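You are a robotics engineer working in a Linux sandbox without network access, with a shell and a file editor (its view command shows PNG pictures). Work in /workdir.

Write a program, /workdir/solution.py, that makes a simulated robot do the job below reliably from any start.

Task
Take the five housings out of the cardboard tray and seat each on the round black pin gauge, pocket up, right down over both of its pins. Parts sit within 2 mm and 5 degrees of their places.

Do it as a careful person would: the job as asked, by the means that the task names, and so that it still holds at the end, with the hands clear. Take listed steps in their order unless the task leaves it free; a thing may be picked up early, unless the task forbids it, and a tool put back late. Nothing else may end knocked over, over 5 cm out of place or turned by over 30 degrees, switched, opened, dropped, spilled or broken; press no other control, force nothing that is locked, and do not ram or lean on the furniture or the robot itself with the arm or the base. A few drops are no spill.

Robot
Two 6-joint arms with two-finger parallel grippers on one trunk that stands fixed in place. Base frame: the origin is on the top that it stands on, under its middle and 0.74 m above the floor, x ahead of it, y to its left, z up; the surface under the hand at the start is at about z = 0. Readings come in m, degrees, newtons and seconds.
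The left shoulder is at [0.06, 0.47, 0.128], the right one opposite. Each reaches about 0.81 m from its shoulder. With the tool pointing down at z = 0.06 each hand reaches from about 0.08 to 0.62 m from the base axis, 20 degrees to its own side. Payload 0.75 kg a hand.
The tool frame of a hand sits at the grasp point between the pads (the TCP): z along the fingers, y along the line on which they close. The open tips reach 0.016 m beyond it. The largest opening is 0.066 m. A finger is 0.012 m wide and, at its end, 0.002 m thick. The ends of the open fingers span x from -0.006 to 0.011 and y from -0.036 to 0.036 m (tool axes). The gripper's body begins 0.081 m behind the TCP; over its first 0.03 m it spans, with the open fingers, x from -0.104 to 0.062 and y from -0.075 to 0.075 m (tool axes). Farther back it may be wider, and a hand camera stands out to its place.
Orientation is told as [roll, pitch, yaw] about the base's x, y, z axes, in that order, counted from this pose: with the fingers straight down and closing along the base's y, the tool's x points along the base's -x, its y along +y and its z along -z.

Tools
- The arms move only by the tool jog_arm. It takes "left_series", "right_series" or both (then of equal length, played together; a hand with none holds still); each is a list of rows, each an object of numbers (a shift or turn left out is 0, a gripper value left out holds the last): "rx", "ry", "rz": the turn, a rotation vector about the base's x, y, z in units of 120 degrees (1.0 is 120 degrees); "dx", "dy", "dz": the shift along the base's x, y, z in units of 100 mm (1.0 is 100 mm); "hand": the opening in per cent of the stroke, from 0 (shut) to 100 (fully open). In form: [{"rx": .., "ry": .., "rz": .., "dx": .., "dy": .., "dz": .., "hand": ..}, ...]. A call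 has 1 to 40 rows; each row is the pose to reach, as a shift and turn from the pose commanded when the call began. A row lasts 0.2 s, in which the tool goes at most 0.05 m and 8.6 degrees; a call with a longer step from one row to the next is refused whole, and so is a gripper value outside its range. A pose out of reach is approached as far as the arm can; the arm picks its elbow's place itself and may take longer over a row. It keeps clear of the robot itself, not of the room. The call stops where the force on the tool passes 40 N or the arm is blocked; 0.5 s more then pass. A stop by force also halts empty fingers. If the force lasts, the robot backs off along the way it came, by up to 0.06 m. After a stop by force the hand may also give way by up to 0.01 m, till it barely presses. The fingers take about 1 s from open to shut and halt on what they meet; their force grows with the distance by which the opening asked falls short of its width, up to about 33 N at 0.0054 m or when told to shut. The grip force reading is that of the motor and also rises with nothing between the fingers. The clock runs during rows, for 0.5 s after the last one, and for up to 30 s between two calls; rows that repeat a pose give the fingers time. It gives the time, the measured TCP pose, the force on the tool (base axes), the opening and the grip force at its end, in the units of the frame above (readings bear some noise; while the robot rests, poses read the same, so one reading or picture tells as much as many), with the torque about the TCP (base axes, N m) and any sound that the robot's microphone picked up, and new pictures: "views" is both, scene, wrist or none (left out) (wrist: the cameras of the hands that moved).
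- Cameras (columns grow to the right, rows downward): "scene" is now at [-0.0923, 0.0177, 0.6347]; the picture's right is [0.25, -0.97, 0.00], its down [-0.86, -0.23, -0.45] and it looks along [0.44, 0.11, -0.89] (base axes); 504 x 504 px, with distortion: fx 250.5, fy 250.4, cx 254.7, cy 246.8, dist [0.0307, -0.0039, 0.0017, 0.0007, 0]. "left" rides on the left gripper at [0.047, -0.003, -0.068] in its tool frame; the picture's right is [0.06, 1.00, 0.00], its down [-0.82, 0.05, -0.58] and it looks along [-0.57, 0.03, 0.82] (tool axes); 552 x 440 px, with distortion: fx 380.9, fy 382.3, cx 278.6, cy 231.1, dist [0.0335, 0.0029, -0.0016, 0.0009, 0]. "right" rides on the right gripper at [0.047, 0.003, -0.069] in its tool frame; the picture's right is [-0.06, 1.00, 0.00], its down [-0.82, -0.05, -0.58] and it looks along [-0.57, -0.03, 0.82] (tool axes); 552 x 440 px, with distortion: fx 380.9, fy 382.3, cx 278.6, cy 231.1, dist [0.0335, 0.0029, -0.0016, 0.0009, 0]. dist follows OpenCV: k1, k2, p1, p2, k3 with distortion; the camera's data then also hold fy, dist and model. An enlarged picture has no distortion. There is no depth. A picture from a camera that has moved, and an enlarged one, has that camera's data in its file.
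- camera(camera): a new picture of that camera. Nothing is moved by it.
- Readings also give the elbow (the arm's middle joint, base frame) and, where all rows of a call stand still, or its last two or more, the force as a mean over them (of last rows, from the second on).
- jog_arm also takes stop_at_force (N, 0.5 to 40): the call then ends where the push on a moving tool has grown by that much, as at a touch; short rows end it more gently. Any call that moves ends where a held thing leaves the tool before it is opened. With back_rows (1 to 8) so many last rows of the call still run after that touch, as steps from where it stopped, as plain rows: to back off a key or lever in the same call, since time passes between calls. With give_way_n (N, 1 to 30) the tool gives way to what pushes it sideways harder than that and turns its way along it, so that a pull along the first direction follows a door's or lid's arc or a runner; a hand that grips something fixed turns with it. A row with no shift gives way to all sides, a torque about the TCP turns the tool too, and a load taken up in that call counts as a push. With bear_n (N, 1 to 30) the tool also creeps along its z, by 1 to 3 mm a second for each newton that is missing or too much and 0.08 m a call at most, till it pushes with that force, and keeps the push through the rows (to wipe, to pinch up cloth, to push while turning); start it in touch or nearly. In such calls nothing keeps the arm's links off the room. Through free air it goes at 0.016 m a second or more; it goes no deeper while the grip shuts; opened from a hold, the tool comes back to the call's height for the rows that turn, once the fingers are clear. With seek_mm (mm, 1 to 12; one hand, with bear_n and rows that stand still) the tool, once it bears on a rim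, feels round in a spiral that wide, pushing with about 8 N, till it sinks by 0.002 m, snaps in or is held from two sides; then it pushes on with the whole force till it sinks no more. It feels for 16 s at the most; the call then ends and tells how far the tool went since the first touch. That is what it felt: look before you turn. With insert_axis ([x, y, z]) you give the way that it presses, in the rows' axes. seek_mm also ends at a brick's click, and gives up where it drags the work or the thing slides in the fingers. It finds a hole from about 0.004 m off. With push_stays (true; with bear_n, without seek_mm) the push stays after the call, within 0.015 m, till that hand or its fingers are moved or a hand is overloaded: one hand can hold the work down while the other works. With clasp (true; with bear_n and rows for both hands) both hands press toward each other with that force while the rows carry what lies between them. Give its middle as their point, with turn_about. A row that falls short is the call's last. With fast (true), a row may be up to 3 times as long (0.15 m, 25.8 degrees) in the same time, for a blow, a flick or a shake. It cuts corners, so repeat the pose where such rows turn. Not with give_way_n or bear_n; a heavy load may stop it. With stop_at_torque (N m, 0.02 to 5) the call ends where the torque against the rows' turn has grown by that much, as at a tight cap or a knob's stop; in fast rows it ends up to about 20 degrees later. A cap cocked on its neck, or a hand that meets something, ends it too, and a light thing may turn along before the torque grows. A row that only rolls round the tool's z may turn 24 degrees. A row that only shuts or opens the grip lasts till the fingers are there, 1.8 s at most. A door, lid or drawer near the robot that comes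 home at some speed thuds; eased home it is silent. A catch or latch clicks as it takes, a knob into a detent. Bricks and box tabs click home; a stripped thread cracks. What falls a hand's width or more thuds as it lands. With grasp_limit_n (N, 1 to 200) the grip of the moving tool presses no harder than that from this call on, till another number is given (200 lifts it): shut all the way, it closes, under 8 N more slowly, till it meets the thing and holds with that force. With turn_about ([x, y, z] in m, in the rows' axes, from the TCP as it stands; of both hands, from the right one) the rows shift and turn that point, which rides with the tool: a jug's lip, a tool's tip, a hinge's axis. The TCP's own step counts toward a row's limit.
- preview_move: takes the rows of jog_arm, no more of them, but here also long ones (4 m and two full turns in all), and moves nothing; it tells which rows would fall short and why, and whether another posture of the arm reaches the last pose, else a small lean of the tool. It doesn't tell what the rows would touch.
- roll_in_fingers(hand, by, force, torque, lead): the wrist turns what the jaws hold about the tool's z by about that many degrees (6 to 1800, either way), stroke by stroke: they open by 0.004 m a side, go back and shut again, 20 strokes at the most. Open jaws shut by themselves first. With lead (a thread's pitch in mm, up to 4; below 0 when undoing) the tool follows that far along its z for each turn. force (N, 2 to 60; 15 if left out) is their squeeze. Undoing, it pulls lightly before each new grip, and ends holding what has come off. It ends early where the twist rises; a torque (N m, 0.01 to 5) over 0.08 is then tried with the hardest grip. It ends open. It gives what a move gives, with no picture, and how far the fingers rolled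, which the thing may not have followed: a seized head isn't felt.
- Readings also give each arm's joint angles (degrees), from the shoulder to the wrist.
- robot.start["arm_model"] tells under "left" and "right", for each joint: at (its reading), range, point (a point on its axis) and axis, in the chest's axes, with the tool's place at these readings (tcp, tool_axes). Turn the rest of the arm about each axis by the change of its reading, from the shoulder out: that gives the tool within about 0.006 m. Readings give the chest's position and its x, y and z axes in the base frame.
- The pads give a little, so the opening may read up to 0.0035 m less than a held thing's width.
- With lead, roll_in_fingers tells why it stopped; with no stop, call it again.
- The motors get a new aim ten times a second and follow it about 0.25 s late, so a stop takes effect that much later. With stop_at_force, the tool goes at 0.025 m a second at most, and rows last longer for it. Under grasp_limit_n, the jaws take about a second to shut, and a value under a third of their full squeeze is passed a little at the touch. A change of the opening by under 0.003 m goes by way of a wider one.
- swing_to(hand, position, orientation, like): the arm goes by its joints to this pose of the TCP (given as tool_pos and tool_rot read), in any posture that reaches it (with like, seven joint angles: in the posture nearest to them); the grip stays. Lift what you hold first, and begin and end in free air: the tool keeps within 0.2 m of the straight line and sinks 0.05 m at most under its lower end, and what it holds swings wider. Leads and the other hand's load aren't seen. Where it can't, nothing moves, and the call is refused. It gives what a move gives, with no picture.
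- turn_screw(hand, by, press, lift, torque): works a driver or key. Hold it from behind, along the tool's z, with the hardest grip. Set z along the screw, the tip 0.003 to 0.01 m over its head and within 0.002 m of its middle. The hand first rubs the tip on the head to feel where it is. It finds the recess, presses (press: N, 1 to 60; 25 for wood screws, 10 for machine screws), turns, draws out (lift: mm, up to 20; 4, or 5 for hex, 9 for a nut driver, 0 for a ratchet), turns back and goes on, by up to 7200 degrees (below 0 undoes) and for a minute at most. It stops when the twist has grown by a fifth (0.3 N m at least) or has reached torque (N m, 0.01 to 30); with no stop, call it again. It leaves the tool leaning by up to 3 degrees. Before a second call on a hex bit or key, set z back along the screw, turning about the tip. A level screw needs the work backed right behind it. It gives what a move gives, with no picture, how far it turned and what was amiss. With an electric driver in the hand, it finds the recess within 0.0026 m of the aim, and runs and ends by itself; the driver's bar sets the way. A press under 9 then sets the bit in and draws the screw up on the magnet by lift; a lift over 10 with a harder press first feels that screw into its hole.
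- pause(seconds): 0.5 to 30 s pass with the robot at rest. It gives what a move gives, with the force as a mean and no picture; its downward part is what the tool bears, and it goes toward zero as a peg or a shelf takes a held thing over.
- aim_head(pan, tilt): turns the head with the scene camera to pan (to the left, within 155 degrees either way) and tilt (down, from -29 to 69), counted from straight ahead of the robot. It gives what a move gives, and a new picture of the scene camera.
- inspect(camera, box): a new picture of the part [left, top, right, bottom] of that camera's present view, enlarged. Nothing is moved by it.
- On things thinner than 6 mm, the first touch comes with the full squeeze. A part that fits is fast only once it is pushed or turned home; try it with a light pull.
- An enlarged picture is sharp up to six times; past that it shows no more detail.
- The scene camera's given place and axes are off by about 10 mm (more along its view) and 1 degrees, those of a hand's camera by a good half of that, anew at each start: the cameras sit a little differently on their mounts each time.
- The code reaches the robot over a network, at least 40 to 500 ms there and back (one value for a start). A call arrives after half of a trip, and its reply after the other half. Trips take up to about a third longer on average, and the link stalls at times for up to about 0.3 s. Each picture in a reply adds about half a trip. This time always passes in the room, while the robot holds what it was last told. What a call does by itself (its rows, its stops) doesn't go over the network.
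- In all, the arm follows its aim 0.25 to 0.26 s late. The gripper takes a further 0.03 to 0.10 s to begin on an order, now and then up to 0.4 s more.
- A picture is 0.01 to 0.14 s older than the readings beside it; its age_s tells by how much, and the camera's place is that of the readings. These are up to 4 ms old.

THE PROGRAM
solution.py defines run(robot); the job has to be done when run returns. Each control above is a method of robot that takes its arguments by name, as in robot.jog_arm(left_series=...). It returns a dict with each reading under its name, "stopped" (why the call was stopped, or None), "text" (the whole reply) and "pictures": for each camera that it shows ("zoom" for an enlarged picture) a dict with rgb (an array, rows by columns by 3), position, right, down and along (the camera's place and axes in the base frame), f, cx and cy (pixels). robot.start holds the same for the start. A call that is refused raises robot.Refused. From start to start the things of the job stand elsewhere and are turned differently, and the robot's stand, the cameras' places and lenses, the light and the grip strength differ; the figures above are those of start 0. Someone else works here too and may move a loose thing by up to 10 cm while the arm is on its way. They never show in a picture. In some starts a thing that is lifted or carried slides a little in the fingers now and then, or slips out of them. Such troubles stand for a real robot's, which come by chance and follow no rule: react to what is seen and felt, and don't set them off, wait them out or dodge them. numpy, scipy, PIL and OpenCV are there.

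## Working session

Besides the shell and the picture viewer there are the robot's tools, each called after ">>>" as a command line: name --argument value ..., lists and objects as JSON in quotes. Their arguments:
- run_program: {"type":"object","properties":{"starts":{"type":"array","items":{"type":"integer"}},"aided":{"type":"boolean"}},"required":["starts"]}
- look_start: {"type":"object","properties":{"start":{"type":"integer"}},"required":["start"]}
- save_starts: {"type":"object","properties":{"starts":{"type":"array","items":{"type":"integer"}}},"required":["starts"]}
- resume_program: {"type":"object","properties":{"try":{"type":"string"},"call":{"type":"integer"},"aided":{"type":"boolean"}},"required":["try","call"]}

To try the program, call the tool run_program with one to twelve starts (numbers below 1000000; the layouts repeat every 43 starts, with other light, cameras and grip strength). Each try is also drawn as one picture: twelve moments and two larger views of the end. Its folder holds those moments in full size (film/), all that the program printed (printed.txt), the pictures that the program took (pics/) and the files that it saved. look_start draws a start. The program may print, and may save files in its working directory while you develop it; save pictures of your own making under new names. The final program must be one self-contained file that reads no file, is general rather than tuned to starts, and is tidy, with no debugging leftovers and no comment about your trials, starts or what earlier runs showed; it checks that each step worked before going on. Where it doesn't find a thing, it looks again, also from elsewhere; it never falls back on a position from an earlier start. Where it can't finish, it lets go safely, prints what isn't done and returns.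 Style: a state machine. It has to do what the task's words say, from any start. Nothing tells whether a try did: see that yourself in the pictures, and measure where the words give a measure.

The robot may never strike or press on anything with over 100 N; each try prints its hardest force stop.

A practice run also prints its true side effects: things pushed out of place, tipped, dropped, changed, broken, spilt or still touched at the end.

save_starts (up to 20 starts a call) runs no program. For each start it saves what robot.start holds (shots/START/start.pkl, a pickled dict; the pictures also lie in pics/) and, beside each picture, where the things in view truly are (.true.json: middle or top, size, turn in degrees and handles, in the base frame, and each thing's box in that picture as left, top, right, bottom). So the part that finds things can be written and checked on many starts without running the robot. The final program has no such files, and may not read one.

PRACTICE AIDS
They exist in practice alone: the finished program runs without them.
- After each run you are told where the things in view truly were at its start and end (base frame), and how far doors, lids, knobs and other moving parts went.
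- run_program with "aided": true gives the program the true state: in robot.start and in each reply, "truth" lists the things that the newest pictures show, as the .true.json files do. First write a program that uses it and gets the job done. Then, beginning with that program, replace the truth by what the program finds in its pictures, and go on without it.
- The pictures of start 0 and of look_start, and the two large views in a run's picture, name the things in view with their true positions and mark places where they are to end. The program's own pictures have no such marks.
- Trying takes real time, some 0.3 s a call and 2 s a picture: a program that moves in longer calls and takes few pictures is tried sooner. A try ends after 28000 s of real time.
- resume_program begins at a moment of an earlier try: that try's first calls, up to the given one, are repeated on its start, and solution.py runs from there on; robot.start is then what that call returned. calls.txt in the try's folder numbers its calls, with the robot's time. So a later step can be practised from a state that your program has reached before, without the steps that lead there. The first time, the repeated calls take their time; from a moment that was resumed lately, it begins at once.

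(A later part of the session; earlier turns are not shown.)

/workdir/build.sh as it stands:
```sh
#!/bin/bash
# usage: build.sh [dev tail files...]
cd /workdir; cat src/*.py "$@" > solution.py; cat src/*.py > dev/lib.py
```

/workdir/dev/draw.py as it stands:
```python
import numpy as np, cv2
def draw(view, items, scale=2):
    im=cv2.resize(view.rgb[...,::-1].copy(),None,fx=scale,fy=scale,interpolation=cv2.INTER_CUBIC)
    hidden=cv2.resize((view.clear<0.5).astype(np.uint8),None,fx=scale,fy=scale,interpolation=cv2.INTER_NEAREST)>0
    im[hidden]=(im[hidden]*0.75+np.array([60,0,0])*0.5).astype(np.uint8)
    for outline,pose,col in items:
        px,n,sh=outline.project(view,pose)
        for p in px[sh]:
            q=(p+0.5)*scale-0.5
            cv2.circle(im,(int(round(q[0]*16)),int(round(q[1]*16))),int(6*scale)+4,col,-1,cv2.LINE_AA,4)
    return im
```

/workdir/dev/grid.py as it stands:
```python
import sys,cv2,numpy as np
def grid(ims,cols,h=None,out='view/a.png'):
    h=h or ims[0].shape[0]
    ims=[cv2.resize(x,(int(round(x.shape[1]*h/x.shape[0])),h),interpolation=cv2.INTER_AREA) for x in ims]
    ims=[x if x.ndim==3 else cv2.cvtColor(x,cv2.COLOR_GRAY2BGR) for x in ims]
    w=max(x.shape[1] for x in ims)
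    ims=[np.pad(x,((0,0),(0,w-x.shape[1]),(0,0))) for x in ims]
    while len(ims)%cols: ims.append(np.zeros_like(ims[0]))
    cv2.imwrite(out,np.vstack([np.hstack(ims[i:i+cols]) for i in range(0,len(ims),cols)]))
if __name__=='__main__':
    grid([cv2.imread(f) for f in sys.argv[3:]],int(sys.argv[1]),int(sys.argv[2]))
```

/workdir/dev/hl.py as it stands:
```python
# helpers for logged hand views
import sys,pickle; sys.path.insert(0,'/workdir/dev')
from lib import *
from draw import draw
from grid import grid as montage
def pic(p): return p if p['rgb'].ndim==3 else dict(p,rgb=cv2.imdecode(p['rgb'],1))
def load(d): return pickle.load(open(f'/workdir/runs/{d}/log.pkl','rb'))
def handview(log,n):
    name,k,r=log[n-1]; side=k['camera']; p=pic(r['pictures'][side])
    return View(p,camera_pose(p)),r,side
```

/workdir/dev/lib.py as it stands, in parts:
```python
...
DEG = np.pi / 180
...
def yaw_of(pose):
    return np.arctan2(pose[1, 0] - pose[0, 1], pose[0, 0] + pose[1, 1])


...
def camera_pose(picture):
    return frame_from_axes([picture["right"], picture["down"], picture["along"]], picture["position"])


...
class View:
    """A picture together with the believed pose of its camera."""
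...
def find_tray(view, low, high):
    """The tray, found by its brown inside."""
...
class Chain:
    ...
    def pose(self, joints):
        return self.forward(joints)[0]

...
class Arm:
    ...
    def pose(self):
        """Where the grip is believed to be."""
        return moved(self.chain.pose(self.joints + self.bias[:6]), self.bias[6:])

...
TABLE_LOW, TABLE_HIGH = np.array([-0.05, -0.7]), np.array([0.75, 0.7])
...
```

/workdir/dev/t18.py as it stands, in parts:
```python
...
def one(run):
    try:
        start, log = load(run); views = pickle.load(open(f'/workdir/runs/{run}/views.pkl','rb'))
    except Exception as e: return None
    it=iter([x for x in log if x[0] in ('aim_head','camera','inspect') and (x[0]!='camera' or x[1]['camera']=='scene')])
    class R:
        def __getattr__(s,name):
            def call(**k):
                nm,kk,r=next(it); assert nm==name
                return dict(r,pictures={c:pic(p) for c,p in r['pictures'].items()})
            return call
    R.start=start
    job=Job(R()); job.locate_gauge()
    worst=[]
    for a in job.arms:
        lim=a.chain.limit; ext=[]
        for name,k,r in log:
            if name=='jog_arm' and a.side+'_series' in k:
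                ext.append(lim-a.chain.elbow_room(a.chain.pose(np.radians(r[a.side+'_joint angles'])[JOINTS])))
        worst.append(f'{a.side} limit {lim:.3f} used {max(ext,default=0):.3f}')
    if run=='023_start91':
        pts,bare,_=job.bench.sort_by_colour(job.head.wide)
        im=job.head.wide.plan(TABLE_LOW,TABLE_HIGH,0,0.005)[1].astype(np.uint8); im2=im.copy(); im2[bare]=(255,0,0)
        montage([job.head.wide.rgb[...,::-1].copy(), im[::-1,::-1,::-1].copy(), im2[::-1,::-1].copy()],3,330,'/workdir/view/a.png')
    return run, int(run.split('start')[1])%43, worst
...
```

```bash
cd /workdir && ./build.sh && python3 -c "
import time; t=time.time()
import importlib.util as u; s=u.spec_from_file_location('solution','solution.py'); m=u.module_from_spec(s); s.loader.exec_module(m); print('import ok',round(time.time()-t,1), callable(m.run))" && grep -n -i -E "truth|pickle|open\(|debug|trial|start [0-9]|earlier|todo|print\(" solution.py; wc solution.py; tail -c 200 solution.py | cat -A | tail -5; grep -n "#" solution.py | grep -v -- "----" | cut -c1-150; md5sum solution.py
```

```text
import ok 5.4 True
1439:                print(f"{state.__name__}: {trouble}")
1443:        print(f"Not done: {missing} of the {COUNT} housings not seated." if missing else "All housings are seated.")
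 1876 10464 89590 solution.py
        self.park()$
$
$
def run(robot):$
    Job(robot).run()$
20:# Housing. Origin: on the bore's axis at the underside; x points to the ear.
29:# Gauge. Origin: the middle of the plate's top; x points to one of the stations.
34:# Tray. Origin: the middle of its underside; y runs along it.
38:# Gripper. The grip frame has the tool's axes and lies midway between the fingertips.
763:        self.limit = abs(self.shoulder[1]) + 0.1   # how far to its own side the upper arm may swing
1062:        self.loose = []         # housings that the head camera shows flat on the bench or in the tray
1063:        self.strays = []        # housings that are toppled, on the gauge or hidden from it
1064:        self.placed = {}        # seated housings, by station
1066:        # The head's pole and the arms' feet, as upright cylinders: middle, radius and top.
1220:        self.promise = gain / (1 + unrest(laid) / 0.02)   # how much nearer to pocket up it will lie
1425:        self.seater = None      # the arm on the gauge's side
1426:        self.gauge_bias = None  # that arm's bias when it last saw the gauge
1427:        self.move = None        # the carry under way
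1428:        self.held = None        # the pose of the housing in the grip frame
1429:        self.left_at = None     # where a housing last left the fingers, unless it is seated
1430:        self.accounted = 0      # how many housings were known when last counted
1431:        self.patience = 90      # spent by every move begun, every trouble and every vain search
f0c09d7f7b80d02d56ba654dccfe7c08  solution.py
```

>>> run_program --starts '[215,216,217,218,219,220,221,222,223,224,225,226]'

```text
start 215: the program ran to its end; ended at 829 s after 383 calls; force stops 0; side effects: none; picture: runs/027_start215/film.png
truly, at the start (base frame, m): deburred housing middle [0.327, 0.46, 0.012], turned -140.0 degrees; deburred housing middle [0.373, 0.341, 0.012], turned -130.0 degrees; deburred housing middle [0.295, 0.308, 0.012], turned 55.0 degrees; deburred housing middle [0.342, 0.166, 0.012], turned -20.0 degrees; deburred housing middle [0.217, 0.128, 0.012], turned -60.0 degrees; tagged cardboard tray middle [0.325, 0.284, 0.026], turned -15.0 degrees
truly, at the end (base frame, m): deburred housing middle [0.349, -0.078, 0.027], turned -108.0 degrees; deburred housing middle [0.39, -0.135, 0.027], turned 180.0 degrees; deburred housing middle [0.282, -0.1, 0.027], turned -36.0 degrees; deburred housing middle [0.349, -0.192, 0.027], turned 108.0 degrees; deburred housing middle [0.282, -0.17, 0.027], turned 36.0 degrees; tagged cardboard tray middle [0.325, 0.284, 0.026], turned -15.0 degrees; sensor board middle [0.278, -0.778, 0.006], turned 50.0 degrees
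take: the housing is no longer where it was
All housings are seated.

start 216: the program ran to its end; ended at 1284 s after 556 calls; force stops 0; side effects: none; picture: runs/027_start216/film.png
truly, at the start (base frame, m): deburred housing middle [0.316, -0.333, 0.012], turned -135.0 degrees; deburred housing middle [0.229, -0.251, 0.012], turned 76.0 degrees; deburred housing middle [0.284, -0.186, 0.012], turned -99.0 degrees; deburred housing middle [0.205, -0.108, 0.012], turned -39.0 degrees; deburred housing middle [0.206, 0.002, 0.012], turned -103.0 degrees; tagged cardboard tray middle [0.246, -0.178, 0.026], turned -169.0 degrees
truly, at the end (base frame, m): deburred housing middle [0.219, 0.2, 0.027], turned 144.0 degrees; deburred housing middle [0.152, 0.178, 0.027], turned 72.0 degrees; deburred housing middle [0.218, 0.27, 0.027], turned -144.0 degrees; deburred housing middle [0.11, 0.235, 0.027], turned 0.0 degrees; deburred housing middle [0.152, 0.292, 0.027], turned -72.0 degrees; tagged cardboard tray middle [0.247, -0.177, 0.026], turned -169.0 degrees
take: the housing is no longer where it was
carry: the left arm stopped: stopped in row 10 (left hand): the held thing left the tool; the commanded pose is now the measured one
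All housings are seated.

start 217: the program ran to its end; ended at 834 s after 383 calls; force stops 0; side effects: none; picture: runs/027_start217/film.png
truly, at the start (base frame, m): deburred housing middle [0.232, 0.361, 0.012], turned -157.0 degrees; deburred housing middle [0.335, 0.29, 0.012], turned 175.0 degrees; deburred housing middle [0.226, 0.268, 0.012], turned -94.0 degrees; deburred housing middle [0.319, 0.152, 0.012], turned -115.0 degrees; deburred housing middle [0.194, 0.158, 0.012], turned 103.0 degrees; tagged cardboard tray middle [0.276, 0.244, 0.026], turned -11.0 degrees
truly, at the end (base frame, m): deburred housing middle [0.299, -0.078, 0.027], turned -108.0 degrees; deburred housing middle [0.34, -0.135, 0.027], turned -180.0 degrees; deburred housing middle [0.231, -0.1, 0.027], turned -36.0 degrees; deburred housing middle [0.299, -0.192, 0.027], turned 108.0 degrees; deburred housing middle [0.231, -0.17, 0.027], turned 36.0 degrees; tagged cardboard tray middle [0.276, 0.244, 0.026], turned -11.0 degrees; sensor board middle [0.228, -0.778, 0.006], turned 50.0 degrees
All housings are seated.

start 218: the program ran to its end; ended at 761 s after 400 calls; force stops 0; side effects: none; picture: runs/027_start218/film.png
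truly, at the start (base frame, m): deburred housing middle [0.165, 0.239, 0.012], turned 105.0 degrees; deburred housing middle [0.251, 0.188, 0.012], turned -114.0 degrees; deburred housing middle [0.185, 0.134, 0.012], turned 71.0 degrees; deburred housing middle [0.27, 0.061, 0.012], turned 87.0 degrees; deburred housing middle [0.243, -0.062, 0.012], turned -8.0 degrees; tagged cardboard tray middle [0.221, 0.12, 0.026], turned 1.0 degrees; gauging leaflet middle [0.637, 0.012, 0.133], turned -96.0 degrees
truly, at the end (base frame, m): deburred housing middle [0.349, -0.178, 0.027], turned -108.0 degrees; deburred housing middle [0.39, -0.235, 0.027], turned -180.0 degrees; deburred housing middle [0.348, -0.292, 0.027], turned 108.0 degrees; deburred housing middle [0.281, -0.2, 0.027], turned -36.0 degrees; deburred housing middle [0.282, -0.27, 0.027], turned 36.0 degrees; tagged cardboard tray middle [0.221, 0.12, 0.026], turned 1.0 degrees
take: the housing is no longer where it was
carry: the right arm stopped: stopped in row 10 (right hand): the held thing left the tool; the commanded pose is now the measured one
carry: the left arm stopped: stopped in row 40 (left hand): the held thing left the tool; the commanded pose is now the measured one
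All housings are seated.

start 219: the program ran to its end; ended at 827 s after 391 calls; force stops 0; side effects: none; picture: runs/027_start219/film.png
truly, at the start (base frame, m): deburred housing middle [0.251, 0.286, 0.012], turned -97.0 degrees; deburred housing middle [0.366, 0.239, 0.012], turned -122.0 degrees; deburred housing middle [0.272, 0.197, 0.012], turned -160.0 degrees; deburred housing middle [0.351, 0.127, 0.012], turned -155.0 degrees; deburred housing middle [0.343, 0.005, 0.012], turned -134.0 degrees; tagged cardboard tray middle [0.312, 0.177, 0.026], turned 8.0 degrees; gauging leaflet middle [0.578, 0.027, 0.133], turned -91.0 degrees
truly, at the end (base frame, m): deburred housing middle [0.299, -0.128, 0.027], turned -108.0 degrees; deburred housing middle [0.34, -0.185, 0.027], turned 180.0 degrees; deburred housing middle [0.232, -0.15, 0.027], turned -36.0 degrees; deburred housing middle [0.299, -0.242, 0.027], turned 108.0 degrees; deburred housing middle [0.231, -0.22, 0.027], turned 36.0 degrees; tagged cardboard tray middle [0.312, 0.177, 0.026], turned 8.0 degrees
All housings are seated.

start 220: the program ran to its end; ended at 793 s after 391 calls; force stops 0; side effects: none; picture: runs/027_start220/film.png
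truly, at the start (base frame, m): deburred housing middle [0.116, 0.278, 0.012], turned 105.0 degrees; deburred housing middle [0.274, 0.207, 0.012], turned -68.0 degrees; deburred housing middle [0.214, 0.075, 0.012], turned -79.0 degrees; deburred housing middle [0.286, 0.068, 0.012], turned 100.0 degrees; deburred housing middle [0.194, -0.031, 0.012], turned 75.0 degrees; gauging leaflet middle [0.538, -0.09, 0.133], turned -84.0 degrees; tagged cardboard tray middle [0.215, 0.128, 0.026], turned 12.0 degrees
truly, at the end (base frame, m): deburred housing middle [0.248, -0.178, 0.027], turned -108.0 degrees; deburred housing middle [0.29, -0.235, 0.027], turned 180.0 degrees; deburred housing middle [0.182, -0.2, 0.027], turned -36.0 degrees; deburred housing middle [0.249, -0.292, 0.027], turned 108.0 degrees; deburred housing middle [0.182, -0.27, 0.027], turned 36.0 degrees; tagged cardboard tray middle [0.215, 0.127, 0.026], turned 12.0 degrees; gauging leaflet middle [0.538, -0.09, 0.133], turned -84.0 degrees
All housings are seated.

start 221: the program ran to its end; ended at 871 s after 454 calls; force stops 0; side effects: none; picture: runs/027_start221/film.png
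truly, at the start (base frame, m): deburred housing middle [0.366, 0.373, 0.012], turned 163.0 degrees; deburred housing middle [0.388, 0.235, 0.012], turned -22.0 degrees; deburred housing middle [0.159, 0.128, 0.009], turned -78.0 degrees; deburred housing middle [0.411, 0.135, 0.012], turned -28.0 degrees; deburred housing middle [0.338, 0.005, 0.012], turned 162.0 degrees; tagged cardboard tray middle [0.356, 0.192, 0.026], turned -2.0 degrees; gauging leaflet middle [0.62, -0.154, 0.133], turned -102.0 degrees
truly, at the end (base frame, m): deburred housing middle [0.39, -0.235, 0.027], turned -180.0 degrees; deburred housing middle [0.349, -0.178, 0.027], turned -108.0 degrees; deburred housing middle [0.281, -0.2, 0.027], turned -36.0 degrees; deburred housing middle [0.349, -0.292, 0.027], turned 108.0 degrees; deburred housing middle [0.282, -0.27, 0.027], turned 36.0 degrees; tagged cardboard tray middle [0.356, 0.192, 0.026], turned -2.0 degrees; gauging leaflet middle [0.62, -0.154, 0.133], turned -102.0 degrees
take: the housing is no longer where it was
All housings are seated.

start 222: the program ran to its end; ended at 892 s after 430 calls; force stops 0; side effects: none; picture: runs/027_start222/film.png
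truly, at the start (base frame, m): deburred housing middle [0.229, 0.352, 0.012], turned 6.0 degrees; deburred housing middle [0.35, 0.225, 0.012], turned 71.0 degrees; deburred housing middle [0.249, 0.175, 0.012], turned 71.0 degrees; deburred housing middle [0.312, 0.084, 0.012], turned 131.0 degrees; deburred housing middle [0.287, -0.008, 0.012], turned 88.0 degrees; tagged cardboard tray middle [0.285, 0.161, 0.026], turned 1.0 degrees; gauging leaflet middle [0.54, -0.079, 0.133], turned -84.0 degrees
truly, at the end (base frame, m): deburred housing middle [0.249, -0.178, 0.027], turned -108.0 degrees; deburred housing middle [0.29, -0.235, 0.027], turned -180.0 degrees; deburred housing middle [0.182, -0.199, 0.027], turned -36.0 degrees; deburred housing middle [0.248, -0.292, 0.027], turned 108.0 degrees; deburred housing middle [0.181, -0.27, 0.027], turned 36.0 degrees; tagged cardboard tray middle [0.285, 0.16, 0.026], turned 1.0 degrees; gauging leaflet middle [0.54, -0.079, 0.133], turned -84.0 degrees
take: the housing is no longer where it was
All housings are seated.

start 223: the program ran to its end; ended at 836 s after 378 calls; force stops 0; side effects: none; picture: runs/027_start223/film.png
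truly, at the start (base frame, m): deburred housing middle [0.276, 0.311, 0.012], turned -6.0 degrees; deburred housing middle [0.371, 0.302, 0.012], turned -80.0 degrees; deburred housing middle [0.329, 0.195, 0.012], turned -170.0 degrees; deburred housing middle [0.418, 0.113, 0.012], turned 165.0 degrees; deburred housing middle [0.361, -0.013, 0.012], turned 11.0 degrees; tagged cardboard tray middle [0.334, 0.174, 0.026], turned 14.0 degrees; gauging leaflet middle [0.66, -0.05, 0.133], turned -92.0 degrees
truly, at the end (base frame, m): deburred housing middle [0.348, -0.178, 0.027], turned -108.0 degrees; deburred housing middle [0.389, -0.235, 0.027], turned 180.0 degrees; deburred housing middle [0.282, -0.2, 0.027], turned -36.0 degrees; deburred housing middle [0.349, -0.292, 0.027], turned 108.0 degrees; deburred housing middle [0.282, -0.27, 0.027], turned 36.0 degrees; tagged cardboard tray middle [0.334, 0.174, 0.026], turned 14.0 degrees
All housings are seated.

start 224: the program ran to its end; ended at 732 s after 361 calls; force stops 0; side effects: none; picture: runs/027_start224/film.png
truly, at the start (base frame, m): deburred housing middle [0.164, 0.301, 0.012], turned -164.0 degrees; deburred housing middle [0.259, 0.28, 0.012], turned -114.0 degrees; deburred housing middle [0.189, 0.135, 0.012], turned 69.0 degrees; deburred housing middle [0.275, 0.055, 0.012], turned -98.0 degrees; deburred housing middle [0.167, -0.022, 0.012], turned 21.0 degrees; gauging leaflet middle [0.465, -0.121, 0.133], turned -90.0 degrees; tagged cardboard tray middle [0.224, 0.12, 0.026], turned -1.0 degrees
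truly, at the end (base frame, m): deburred housing middle [0.149, -0.178, 0.027], turned -108.0 degrees; deburred housing middle [0.082, -0.199, 0.027], turned -36.0 degrees; deburred housing middle [0.19, -0.235, 0.027], turned 180.0 degrees; deburred housing middle [0.081, -0.27, 0.027], turned 36.0 degrees; deburred housing middle [0.149, -0.292, 0.027], turned 108.0 degrees; gauging leaflet middle [0.465, -0.121, 0.133], turned -90.0 degrees; tagged cardboard tray middle [0.225, 0.119, 0.026], turned -1.0 degrees
All housings are seated.

start 225: the program ran to its end; ended at 902 s after 417 calls; force stops 0; side effects: none; picture: runs/027_start225/film.png
truly, at the start (base frame, m): deburred housing middle [0.188, 0.251, 0.012], turned -10.0 degrees; deburred housing middle [0.318, 0.221, 0.012], turned 165.0 degrees; deburred housing middle [0.244, 0.144, 0.012], turned 84.0 degrees; deburred housing middle [0.327, 0.07, 0.012], turned 144.0 degrees; deburred housing middle [0.259, -0.039, 0.012], turned -3.0 degrees; tagged cardboard tray middle [0.282, 0.138, 0.026], turned 14.0 degrees; gauging leaflet middle [0.584, -0.06, 0.133], turned -83.0 degrees
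truly, at the end (base frame, m): deburred housing middle [0.349, -0.178, 0.027], turned -108.0 degrees; deburred housing middle [0.39, -0.235, 0.027], turned -180.0 degrees; deburred housing middle [0.282, -0.2, 0.027], turned -36.0 degrees; deburred housing middle [0.349, -0.292, 0.027], turned 108.0 degrees; deburred housing middle [0.282, -0.27, 0.027], turned 36.0 degrees; tagged cardboard tray middle [0.282, 0.138, 0.026], turned 14.0 degrees
carry: the left arm stopped: stopped in row 15 (left hand): the held thing left the tool; the commanded pose is now the measured one
All housings are seated.

start 226: the program ran to its end; ended at 797 s after 402 calls; force stops 0; side effects: none; picture: runs/027_start226/film.png
truly, at the start (base frame, m): deburred housing middle [0.264, 0.333, 0.012], turned -19.0 degrees; deburred housing middle [0.319, 0.254, 0.012], turned -114.0 degrees; deburred housing middle [0.221, 0.153, 0.012], turned 59.0 degrees; deburred housing middle [0.329, 0.036, 0.012], turned -180.0 degrees; deburred housing middle [0.228, 0.011, 0.012], turned -49.0 degrees; gauging leaflet middle [0.553, -0.046, 0.133], turned -77.0 degrees; tagged cardboard tray middle [0.288, 0.186, 0.026], turned 1.0 degrees
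truly, at the end (base frame, m): deburred housing middle [0.299, -0.128, 0.027], turned -108.0 degrees; deburred housing middle [0.34, -0.185, 0.027], turned 180.0 degrees; deburred housing middle [0.232, -0.15, 0.027], turned -36.0 degrees; deburred housing middle [0.299, -0.242, 0.027], turned 108.0 degrees; deburred housing middle [0.231, -0.22, 0.027], turned 36.0 degrees; tagged cardboard tray middle [0.288, 0.186, 0.026], turned 1.0 degrees
take: the housing is no longer where it was
All housings are seated.
```

View /workdir/runs/027_start216/film.png

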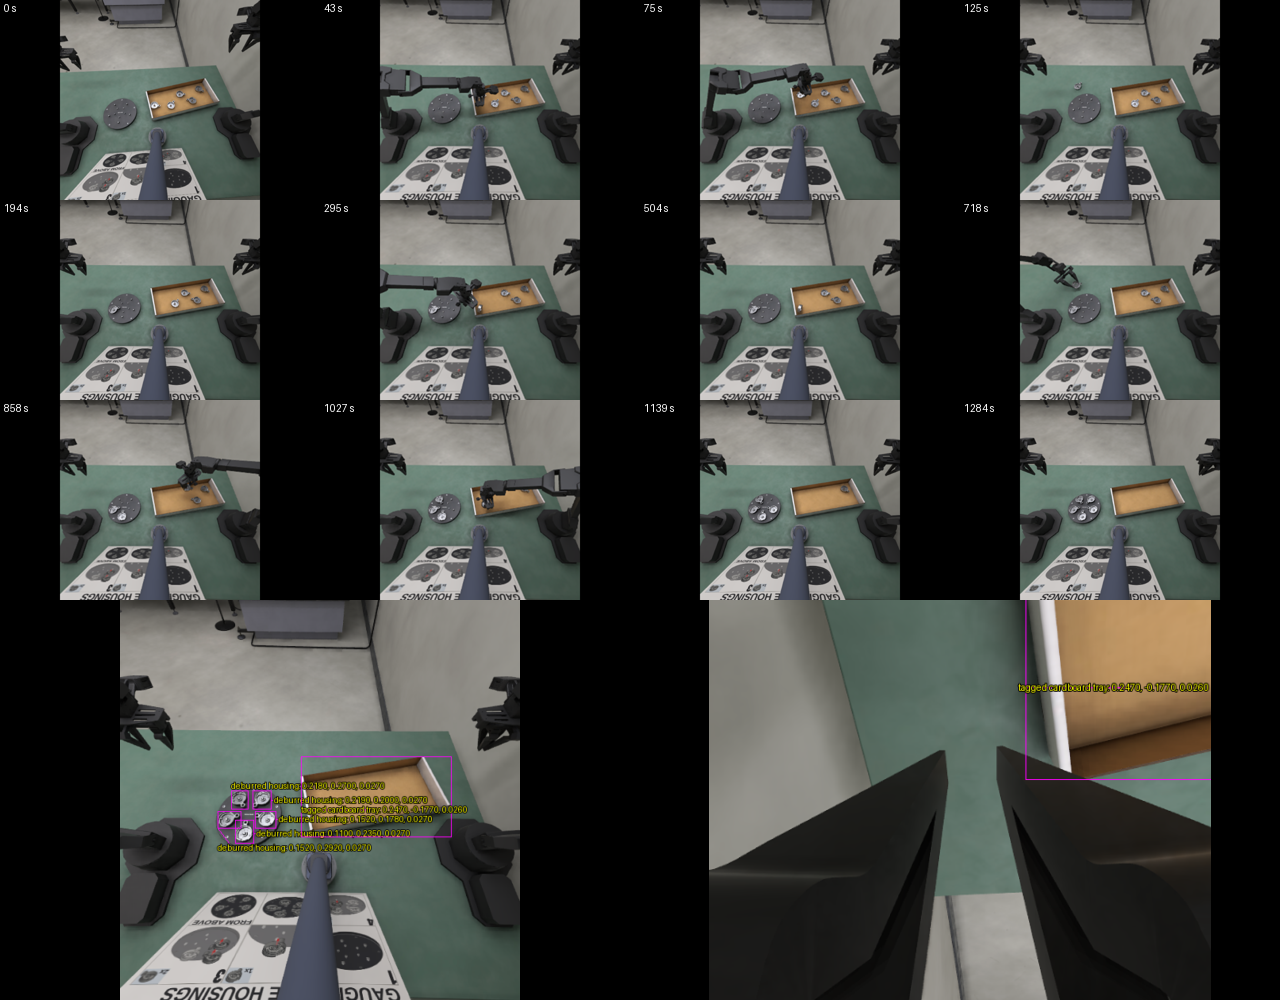

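```bash
cd /workdir; ls runs/027_start216; head -3 runs/027_start216/calls.txt | cut -c1-200; for s in 215 216 221; do awk '{print $2,$3,$4}' runs/027_start$s/calls.txt | grep -oE "jog_arm|camera|inspect|swing_to|aim_head" | sort | uniq -c | tr '\n' ' '; echo; done
```

```text
calls.txt
film
film.png
pics
printed.txt
solution.py
1 1.2 s swing_to
2 2.6 s jog_arm
3 2.7 s camera
      1 aim_head     122 camera      32 inspect     226 jog_arm       2 swing_to 
      1 aim_head     148 camera      73 inspect     331 jog_arm       3 swing_to 
      1 aim_head     130 camera      45 inspect     276 jog_arm       2 swing_to 
```

>>> run_program --starts '[239,240,241,242,243,244,245,246,247,248,249,250]'

```text
start 239: the program ran to its end; ended at 739 s after 343 calls; force stops 0; side effects: none; picture: runs/028_start239/film.png
truly, at the start (base frame, m): deburred housing middle [0.282, 0.294, 0.012], turned 84.0 degrees; deburred housing middle [0.31, 0.182, 0.012], turned -116.0 degrees; deburred housing middle [0.215, 0.162, 0.012], turned -17.0 degrees; deburred housing middle [0.303, 0.038, 0.012], turned 129.0 degrees; deburred housing middle [0.249, -0.033, 0.012], turned 9.0 degrees; tagged cardboard tray middle [0.277, 0.115, 0.026], turned -1.0 degrees; gauging leaflet middle [0.596, -0.102, 0.133], turned -86.0 degrees
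truly, at the end (base frame, m): deburred housing middle [0.349, -0.178, 0.027], turned -108.0 degrees; deburred housing middle [0.39, -0.235, 0.027], turned 180.0 degrees; deburred housing middle [0.282, -0.2, 0.027], turned -36.0 degrees; deburred housing middle [0.349, -0.292, 0.027], turned 108.0 degrees; deburred housing middle [0.282, -0.27, 0.027], turned 36.0 degrees; tagged cardboard tray middle [0.278, 0.115, 0.026], turned -1.0 degrees
All housings are seated.

start 240: the program ran to its end; ended at 941 s after 429 calls; force stops 0; side effects: none; picture: runs/028_start240/film.png
truly, at the start (base frame, m): deburred housing middle [0.328, 0.306, 0.012], turned -19.0 degrees; deburred housing middle [0.383, 0.227, 0.012], turned -114.0 degrees; deburred housing middle [0.289, 0.133, 0.012], turned 101.0 degrees; deburred housing middle [0.381, 0.083, 0.012], turned 131.0 degrees; deburred housing middle [0.362, -0.013, 0.012], turned -113.0 degrees; tagged cardboard tray middle [0.353, 0.159, 0.026], turned 1.0 degrees; gauging leaflet middle [0.647, -0.165, 0.133], turned -93.0 degrees
truly, at the end (base frame, m): deburred housing middle [0.349, -0.178, 0.027], turned -108.0 degrees; deburred housing middle [0.39, -0.235, 0.027], turned -180.0 degrees; deburred housing middle [0.282, -0.2, 0.027], turned -36.0 degrees; deburred housing middle [0.349, -0.292, 0.027], turned 108.0 degrees; deburred housing middle [0.282, -0.27, 0.027], turned 36.0 degrees; tagged cardboard tray middle [0.353, 0.159, 0.026], turned 1.0 degrees
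carry: the right arm stopped: stopped in row 14 (right hand): the held thing left the tool; the commanded pose is now the measured one
take: the housing is no longer where it was
All housings are seated.

start 241: the program ran to its end; ended at 721 s after 345 calls; force stops 0; side effects: none; picture: runs/028_start241/film.png
truly, at the start (base frame, m): deburred housing middle [0.147, 0.241, 0.012], turned 154.0 degrees; deburred housing middle [0.251, 0.24, 0.012], turned -82.0 degrees; deburred housing middle [0.175, 0.137, 0.012], turned 83.0 degrees; deburred housing middle [0.223, 0.057, 0.012], turned -164.0 degrees; deburred housing middle [0.222, -0.012, 0.012], turned -165.0 degrees; gauging leaflet middle [0.622, -0.172, 0.133], turned -92.0 degrees; tagged cardboard tray middle [0.212, 0.13, 0.026], turned 13.0 degrees
truly, at the end (base frame, m): deburred housing middle [0.348, -0.178, 0.027], turned -108.0 degrees; deburred housing middle [0.39, -0.235, 0.027], turned -179.0 degrees; deburred housing middle [0.282, -0.2, 0.027], turned -36.0 degrees; deburred housing middle [0.349, -0.292, 0.027], turned 108.0 degrees; deburred housing middle [0.282, -0.27, 0.027], turned 36.0 degrees; tagged cardboard tray middle [0.213, 0.13, 0.026], turned 13.0 degrees; gauging leaflet middle [0.622, -0.172, 0.133], turned -92.0 degrees
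All housings are seated.

start 242: the program ran to its end; ended at 817 s after 393 calls; force stops 0; side effects: none; picture: runs/028_start242/film.png
truly, at the start (base frame, m): deburred housing middle [0.396, 0.314, 0.012], turned -137.0 degrees; deburred housing middle [0.475, 0.181, 0.012], turned 8.0 degrees; deburred housing middle [0.354, 0.122, 0.012], turned -121.0 degrees; deburred housing middle [0.461, 0.069, 0.012], turned 132.0 degrees; deburred housing middle [0.405, -0.031, 0.012], turned 112.0 degrees; tagged cardboard tray middle [0.431, 0.144, 0.026], turned 2.0 degrees; gauging leaflet middle [0.665, -0.116, 0.133], turned -91.0 degrees
truly, at the end (base frame, m): deburred housing middle [0.349, -0.178, 0.027], turned -108.0 degrees; deburred housing middle [0.39, -0.235, 0.027], turned -180.0 degrees; deburred housing middle [0.282, -0.2, 0.027], turned -36.0 degrees; deburred housing middle [0.348, -0.292, 0.027], turned 108.0 degrees; deburred housing middle [0.282, -0.27, 0.027], turned 36.0 degrees; tagged cardboard tray middle [0.431, 0.144, 0.026], turned 3.0 degrees
take: the housing is no longer where it was
All housings are seated.

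start 243: the program ran to its end; ended at 690 s after 371 calls; force stops 0; side effects: none; picture: runs/028_start243/film.png
truly, at the start (base frame, m): deburred housing middle [0.325, 0.396, 0.012], turned 73.0 degrees; deburred housing middle [0.356, 0.276, 0.012], turned -115.0 degrees; deburred housing middle [0.266, 0.265, 0.012], turned 56.0 degrees; deburred housing middle [0.39, 0.172, 0.012], turned 23.0 degrees; deburred housing middle [0.073, 0.071, 0.009], turned -87.0 degrees; gauging leaflet middle [0.587, -0.187, 0.133], turned -83.0 degrees; tagged cardboard tray middle [0.324, 0.209, 0.026], turned 0.0 degrees
truly, at the end (base frame, m): deburred housing middle [0.299, -0.128, 0.027], turned -108.0 degrees; deburred housing middle [0.34, -0.185, 0.027], turned 180.0 degrees; deburred housing middle [0.232, -0.149, 0.027], turned -36.0 degrees; deburred housing middle [0.299, -0.242, 0.027], turned 108.0 degrees; deburred housing middle [0.232, -0.22, 0.027], turned 36.0 degrees; tagged cardboard tray middle [0.324, 0.208, 0.026], turned 0.0 degrees; gauging leaflet middle [0.587, -0.187, 0.133], turned -83.0 degrees
All housings are seated.

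start 244: the program ran to its end; ended at 688 s after 322 calls; force stops 0; side effects: none; picture: runs/028_start244/film.png
truly, at the start (base frame, m): deburred housing middle [0.279, 0.284, 0.012], turned -33.0 degrees; deburred housing middle [0.313, 0.194, 0.012], turned -128.0 degrees; deburred housing middle [0.22, 0.186, 0.012], turned -92.0 degrees; deburred housing middle [0.276, 0.054, 0.012], turned 117.0 degrees; deburred housing middle [0.208, -0.003, 0.012], turned -3.0 degrees; gauging leaflet middle [0.579, -0.09, 0.133], turned -87.0 degrees; tagged cardboard tray middle [0.267, 0.135, 0.026], turned -13.0 degrees
truly, at the end (base frame, m): deburred housing middle [0.348, -0.178, 0.027], turned -108.0 degrees; deburred housing middle [0.282, -0.2, 0.027], turned -36.0 degrees; deburred housing middle [0.39, -0.235, 0.027], turned 180.0 degrees; deburred housing middle [0.349, -0.292, 0.027], turned 108.0 degrees; deburred housing middle [0.282, -0.27, 0.027], turned 36.0 degrees; tagged cardboard tray middle [0.267, 0.135, 0.026], turned -13.0 degrees; gauging leaflet middle [0.579, -0.09, 0.133], turned -87.0 degrees
All housings are seated.

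start 245: the program ran to its end; ended at 949 s after 383 calls; force stops 0; side effects: none; picture: runs/028_start245/film.png
truly, at the start (base frame, m): deburred housing middle [0.299, 0.266, 0.012], turned -16.0 degrees; deburred housing middle [0.358, 0.19, 0.012], turned -111.0 degrees; deburred housing middle [0.275, 0.141, 0.012], turned 3.0 degrees; deburred housing middle [0.388, 0.098, 0.012], turned -63.0 degrees; deburred housing middle [0.282, -0.07, 0.012], turned -156.0 degrees; tagged cardboard tray middle [0.332, 0.12, 0.026], turned 4.0 degrees; gauging leaflet middle [0.58, -0.127, 0.133], turned -94.0 degrees
truly, at the end (base frame, m): deburred housing middle [0.298, -0.178, 0.027], turned -108.0 degrees; deburred housing middle [0.34, -0.235, 0.027], turned 180.0 degrees; deburred housing middle [0.232, -0.2, 0.027], turned -36.0 degrees; deburred housing middle [0.299, -0.292, 0.027], turned 108.0 degrees; deburred housing middle [0.232, -0.27, 0.027], turned 36.0 degrees; tagged cardboard tray middle [0.332, 0.12, 0.026], turned 4.0 degrees; gauging leaflet middle [0.58, -0.127, 0.133], turned -94.0 degrees
All housings are seated.

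start 246: the program ran to its end; ended at 739 s after 384 calls; force stops 0; side effects: none; picture: runs/028_start246/film.png
truly, at the start (base frame, m): deburred housing middle [0.334, 0.321, 0.012], turned -34.0 degrees; deburred housing middle [0.384, 0.211, 0.012], turned -113.0 degrees; deburred housing middle [0.327, 0.094, 0.012], turned 72.0 degrees; deburred housing middle [0.426, 0.075, 0.012], turned -23.0 degrees; deburred housing middle [0.092, 0.0, 0.009], turned -101.0 degrees; tagged cardboard tray middle [0.355, 0.143, 0.026], turned 2.0 degrees; gauging leaflet middle [0.614, -0.143, 0.133], turned -89.0 degrees
truly, at the end (base frame, m): deburred housing middle [0.348, -0.178, 0.027], turned -108.0 degrees; deburred housing middle [0.39, -0.235, 0.027], turned 180.0 degrees; deburred housing middle [0.282, -0.27, 0.027], turned 36.0 degrees; deburred housing middle [0.348, -0.292, 0.027], turned 108.0 degrees; deburred housing middle [0.282, -0.2, 0.027], turned -36.0 degrees; tagged cardboard tray middle [0.355, 0.143, 0.026], turned 2.0 degrees
All housings are seated.

start 247: the program ran to its end; ended at 754 s after 410 calls; force stops 0; side effects: none; picture: runs/028_start247/film.png
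truly, at the start (base frame, m): deburred housing middle [0.304, 0.317, 0.012], turned -165.0 degrees; deburred housing middle [0.357, 0.239, 0.012], turned -109.0 degrees; deburred housing middle [0.271, 0.185, 0.012], turned 157.0 degrees; deburred housing middle [0.367, 0.095, 0.012], turned 136.0 degrees; deburred housing middle [0.322, 0.018, 0.012], turned 16.0 degrees; tagged cardboard tray middle [0.332, 0.169, 0.026], turned 6.0 degrees; gauging leaflet middle [0.631, -0.155, 0.133], turned -95.0 degrees
truly, at the end (base frame, m): deburred housing middle [0.39, -0.235, 0.027], turned -180.0 degrees; deburred housing middle [0.349, -0.178, 0.027], turned -108.0 degrees; deburred housing middle [0.349, -0.292, 0.027], turned 108.0 degrees; deburred housing middle [0.281, -0.2, 0.027], turned -36.0 degrees; deburred housing middle [0.282, -0.27, 0.027], turned 36.0 degrees; tagged cardboard tray middle [0.332, 0.169, 0.026], turned 6.0 degrees
take: the housing is no longer where it was
take: the right arm stopped: a pose is out of its reach
take: the right arm stopped: a pose is out of its reach
All housings are seated.

start 248: the program ran to its end; ended at 799 s after 395 calls; force stops 0; side effects: none; picture: runs/028_start248/film.png
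truly, at the start (base frame, m): deburred housing middle [0.285, 0.311, 0.012], turned -84.0 degrees; deburred housing middle [0.41, 0.273, 0.012], turned -67.0 degrees; deburred housing middle [0.303, 0.227, 0.012], turned 76.0 degrees; deburred housing middle [0.374, 0.142, 0.012], turned 136.0 degrees; deburred housing middle [0.328, 0.065, 0.012], turned 16.0 degrees; tagged cardboard tray middle [0.34, 0.215, 0.026], turned 6.0 degrees; gauging leaflet middle [0.59, -0.115, 0.133], turned -89.0 degrees
truly, at the end (base frame, m): deburred housing middle [0.349, -0.128, 0.027], turned -108.0 degrees; deburred housing middle [0.39, -0.185, 0.027], turned 180.0 degrees; deburred housing middle [0.282, -0.15, 0.027], turned -36.0 degrees; deburred housing middle [0.349, -0.242, 0.027], turned 108.0 degrees; deburred housing middle [0.282, -0.22, 0.027], turned 36.0 degrees; tagged cardboard tray middle [0.339, 0.215, 0.026], turned 6.0 degrees
take: the housing is no longer where it was
All housings are seated.

start 249: the program ran to its end; ended at 825 s after 374 calls; force stops 0; side effects: none; picture: runs/028_start249/film.png
truly, at the start (base frame, m): deburred housing middle [0.253, 0.335, 0.012], turned 84.0 degrees; deburred housing middle [0.406, 0.203, 0.009], turned 115.0 degrees; deburred housing middle [0.24, 0.227, 0.012], turned 94.0 degrees; deburred housing middle [0.274, 0.092, 0.012], turned 116.0 degrees; deburred housing middle [0.206, 0.034, 0.012], turned -4.0 degrees; tagged cardboard tray middle [0.266, 0.172, 0.026], turned -14.0 degrees; gauging leaflet middle [0.623, -0.124, 0.133], turned -88.0 degrees
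truly, at the end (base frame, m): deburred housing middle [0.349, -0.178, 0.027], turned -108.0 degrees; deburred housing middle [0.282, -0.2, 0.027], turned -36.0 degrees; deburred housing middle [0.39, -0.235, 0.027], turned 180.0 degrees; deburred housing middle [0.349, -0.292, 0.027], turned 108.0 degrees; deburred housing middle [0.281, -0.27, 0.027], turned 36.0 degrees; tagged cardboard tray middle [0.267, 0.172, 0.026], turned -14.0 degrees
All housings are seated.

start 250: the program ran to its end; ended at 789 s after 386 calls; force stops 0; side effects: none; picture: runs/028_start250/film.png
truly, at the start (base frame, m): deburred housing middle [0.411, 0.347, 0.012], turned 113.0 degrees; deburred housing middle [0.444, 0.248, 0.012], turned -112.0 degrees; deburred housing middle [0.38, 0.192, 0.012], turned 73.0 degrees; deburred housing middle [0.486, 0.15, 0.012], turned -71.0 degrees; deburred housing middle [0.434, -0.006, 0.012], turned -123.0 degrees; tagged cardboard tray middle [0.416, 0.179, 0.026], turned 3.0 degrees; gauging leaflet middle [0.662, -0.107, 0.133], turned -92.0 degrees
truly, at the end (base frame, m): deburred housing middle [0.349, -0.178, 0.027], turned -108.0 degrees; deburred housing middle [0.39, -0.235, 0.027], turned 180.0 degrees; deburred housing middle [0.282, -0.199, 0.027], turned -36.0 degrees; deburred housing middle [0.349, -0.292, 0.027], turned 108.0 degrees; deburred housing middle [0.282, -0.27, 0.027], turned 36.0 degrees; tagged cardboard tray middle [0.4, 0.182, 0.026], turned -1.0 degrees
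All housings are seated.
```

```bash
cd /workdir; ls runs/028_start250/pics | wc -l; ls runs/028_start250/pics | head -20; ls runs/028_start250/pics | grep scene | grep png | tr '\n' ' '; echo; cat runs/028_start250/pics/$(ls runs/028_start250/pics | grep json | sed -n 5p) | head -c 900
```

```text
308
000_left.json
000_left.png
000_right.json
000_right.png
000_scene.json
000_scene.png
003_left.json
003_left.png
007_right.json
007_right.png
008_scene.json
008_scene.png
009_scene.json
009_scene.png
010_zoom.json
010_zoom.png
014_right.json
014_right.png
016_scene.json
016_scene.png
000_scene.png 008_scene.png 009_scene.png 016_scene.png 064_scene.png 113_scene.png 157_scene.png 200_scene.png 231_scene.png 275_scene.png 309_scene.png 356_scene.png 387_scene.png 429_scene.png 
{"position": [0.2592, -0.4391, 0.2794], "right": [0.0609, 0.9982, -0.0036], "down": [0.8299, -0.0487, 0.5558], "along": [0.5546, -0.0367, -0.8313], "f": 380.9, "cx": 278.6, "cy": 231.1, "fy": 382.3, "dist": [0.0335, 0.0029, -0.0016, 0.0009, 0], "model": "radial", "age_s": 0.033}
```

View /workdir/runs/028_start250/film.png

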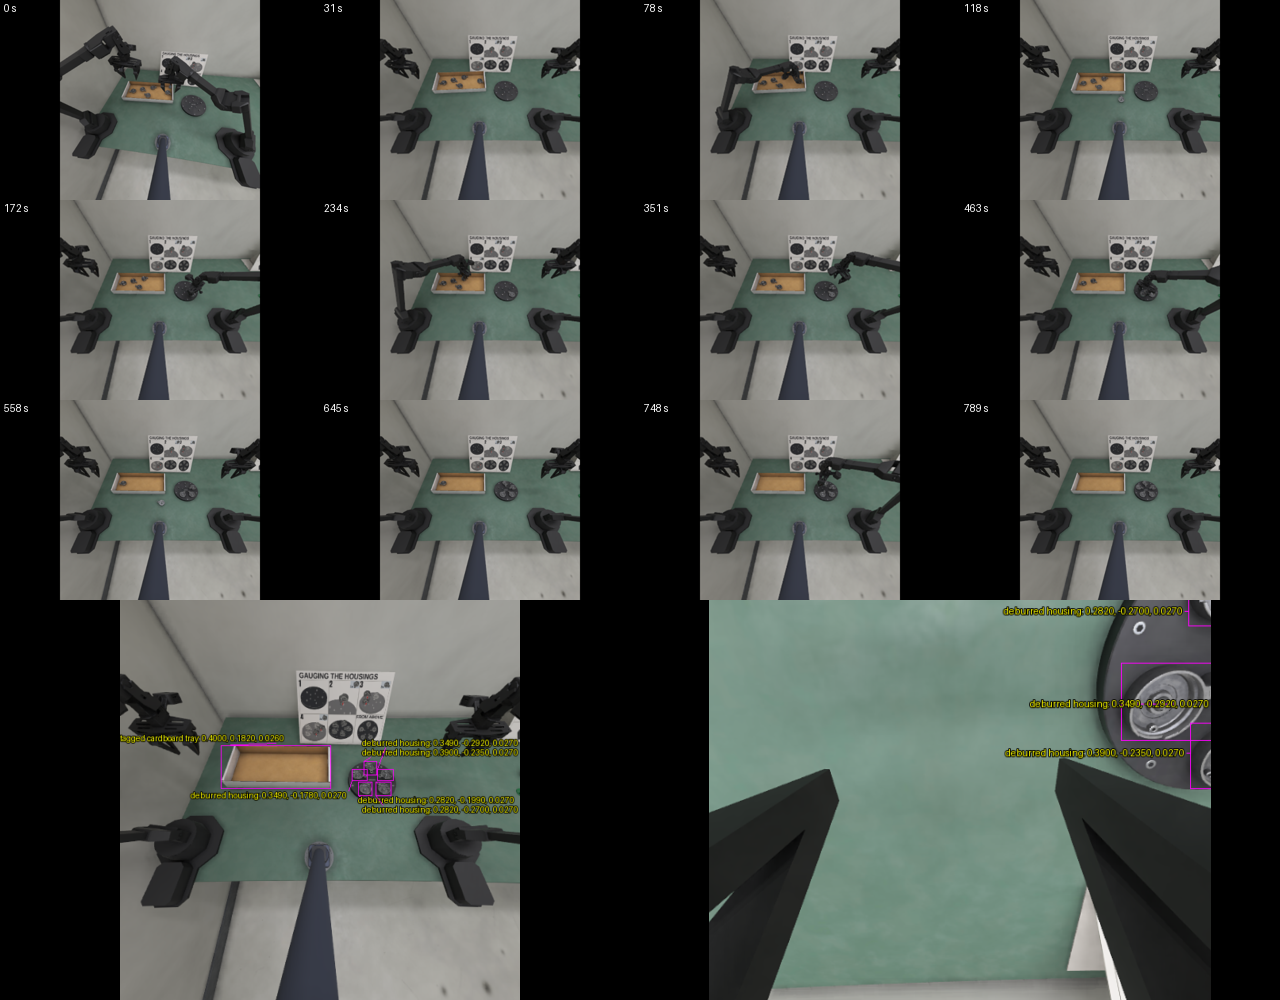

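```bash
cd /workdir && cat > dev/t20.py <<'E'
# tray pose in each scene picture of a plain run
from hl import *
import json,glob
def P(f):
    p=json.load(open(f[:-4]+'.json')); p['rgb']=cv2.imread(f)[...,::-1].copy(); return p
if __name__=='__main__':
  for f in sorted(glob.glob(f'/workdir/runs/{sys.argv[1]}/pics/*_scene.png'))[2:]:
    p=P(f); t=find_tray(View(p,camera_pose(p)),TABLE_LOW,TABLE_HIGH)
    print(f[-14:],(t.pose[:2,3]*1e3).round(1),round(yaw_of(t.pose)/DEG,1),round(t.quality,2))
E
cd dev && python3 t20.py 028_start250; ls ../runs/028_start250/pics | grep png | sed -n 9,36p | tr '\n' ' '
```

```text
/009_scene.png [410.5 199.2] 2.9 0.94
/016_scene.png [410.4 199.1] 2.9 0.94
/064_scene.png [394.5 201.6] 179.2 0.94
/113_scene.png [394.5 201.6] 179.2 0.94
/157_scene.png [394.5 201.6] 179.2 0.94
/200_scene.png [394.5 201.6] 179.2 0.94
/231_scene.png [394.5 201.6] 179.2 0.94
/275_scene.png [394.5 201.6] 179.2 0.94
/309_scene.png [394.5 201.6] 179.2 0.94
/356_scene.png [394.5 201.6] 179.2 0.94
/387_scene.png [394.5 201.6] 179.2 0.94
/429_scene.png [394.5 201.6] 179.2 0.94
014_right.png 016_scene.png 017_zoom.png 018_zoom.png 023_left.png 026_zoom.png 029_left.png 032_left.png 036_left.png 041_left.png 046_left.png 049_left.png 053_left.png 064_scene.png 065_zoom.png 066_zoom.png 067_zoom.png 070_right.png 073_right.png 079_right.png 083_right.png 085_right.png 088_right.png 090_right.png 094_right.png 097_right.png 100_right.png 102_right.png 
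```

```bash
cd /workdir/dev && python3 - <<'E'
from t20 import *
d='/workdir/runs/028_start250/pics/'
fs=['023_left','029_left','032_left','036_left','041_left','046_left','049_left','053_left']
ims=[]
for f in fs:
    p=P(d+f+'.png'); im=p['rgb'][...,::-1].copy(); cv2.putText(im,f,(5,20),0,0.7,(0,255,255),2); ims.append(im); print(f,p['position'],p['along'],p['right'])
montage(ims,4,300,'/workdir/view/a.png')
E
sed -n 18,64p ../runs/028_start250/calls.txt | tr '\n' ';'; cat ../runs/028_start250/printed.txt
```

```text
023_left [0.4352, 0.0015, 0.199] [-0.1076, 0.3296, -0.938] [-0.9648, -0.2625, 0.0184]
029_left [0.4374, 0.0029, 0.2025] [-0.1332, 0.2991, -0.9449] [-0.9441, -0.3283, 0.0292]
032_left [0.4392, 0.0081, 0.1586] [-0.1404, 0.2791, -0.9499] [-0.942, -0.3331, 0.0414]
036_left [0.4455, -0.0025, 0.1256] [-0.1475, 0.2724, -0.9508] [-0.9394, -0.3393, 0.0485]
041_left [0.4491, -0.0088, 0.1038] [-0.1517, 0.2698, -0.9509] [-0.9407, -0.3346, 0.0551]
046_left [0.4497, -0.0087, 0.1052] [-0.1462, 0.2748, -0.9503] [-0.9419, -0.3322, 0.0488]
049_left [0.4499, -0.0095, 0.1636] [-0.1604, 0.2893, -0.9437] [-0.942, -0.3302, 0.0589]
053_left [0.2472, 0.0124, 0.1669] [-0.2341, -0.2688, -0.9344] [0.7837, -0.6209, -0.0177]
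18 39.1 s jog_arm;19 39.3 s camera;20 47.5 s jog_arm;21 47.6 s inspect;22 58.9 s jog_arm;23 59.1 s camera;24 61.0 s jog_arm;25 63.9 s jog_arm;26 64.1 s camera;27 67.0 s jog_arm;28 68.9 s jog_arm;29 69.1 s camera;30 71.7 s jog_arm;31 73.5 s jog_arm;32 75.6 s jog_arm;33 75.7 s camera;34 78.0 s jog_arm;35 79.9 s jog_arm;36 81.4 s jog_arm;37 81.5 s camera;38 85.6 s jog_arm;39 85.8 s camera;40 95.1 s jog_arm;41 97.2 s jog_arm;42 97.3 s camera;43 100.4 s jog_arm;44 102.9 s jog_arm;45 105.0 s jog_arm;46 106.1 s jog_arm;47 107.6 s jog_arm;48 111.1 s jog_arm;49 117.5 s jog_arm;50 117.7 s camera;51 118.3 s inspect;52 119.0 s inspect;53 120.7 s inspect;54 128.7 s jog_arm;55 128.9 s camera;56 130.8 s jog_arm;57 133.7 s jog_arm;58 133.8 s camera;59 136.8 s jog_arm;60 138.7 s jog_arm;61 140.6 s jog_arm;62 142.5 s jog_arm;63 142.7 s camera;64 145.2 s jog_arm;All housings are seated.
```

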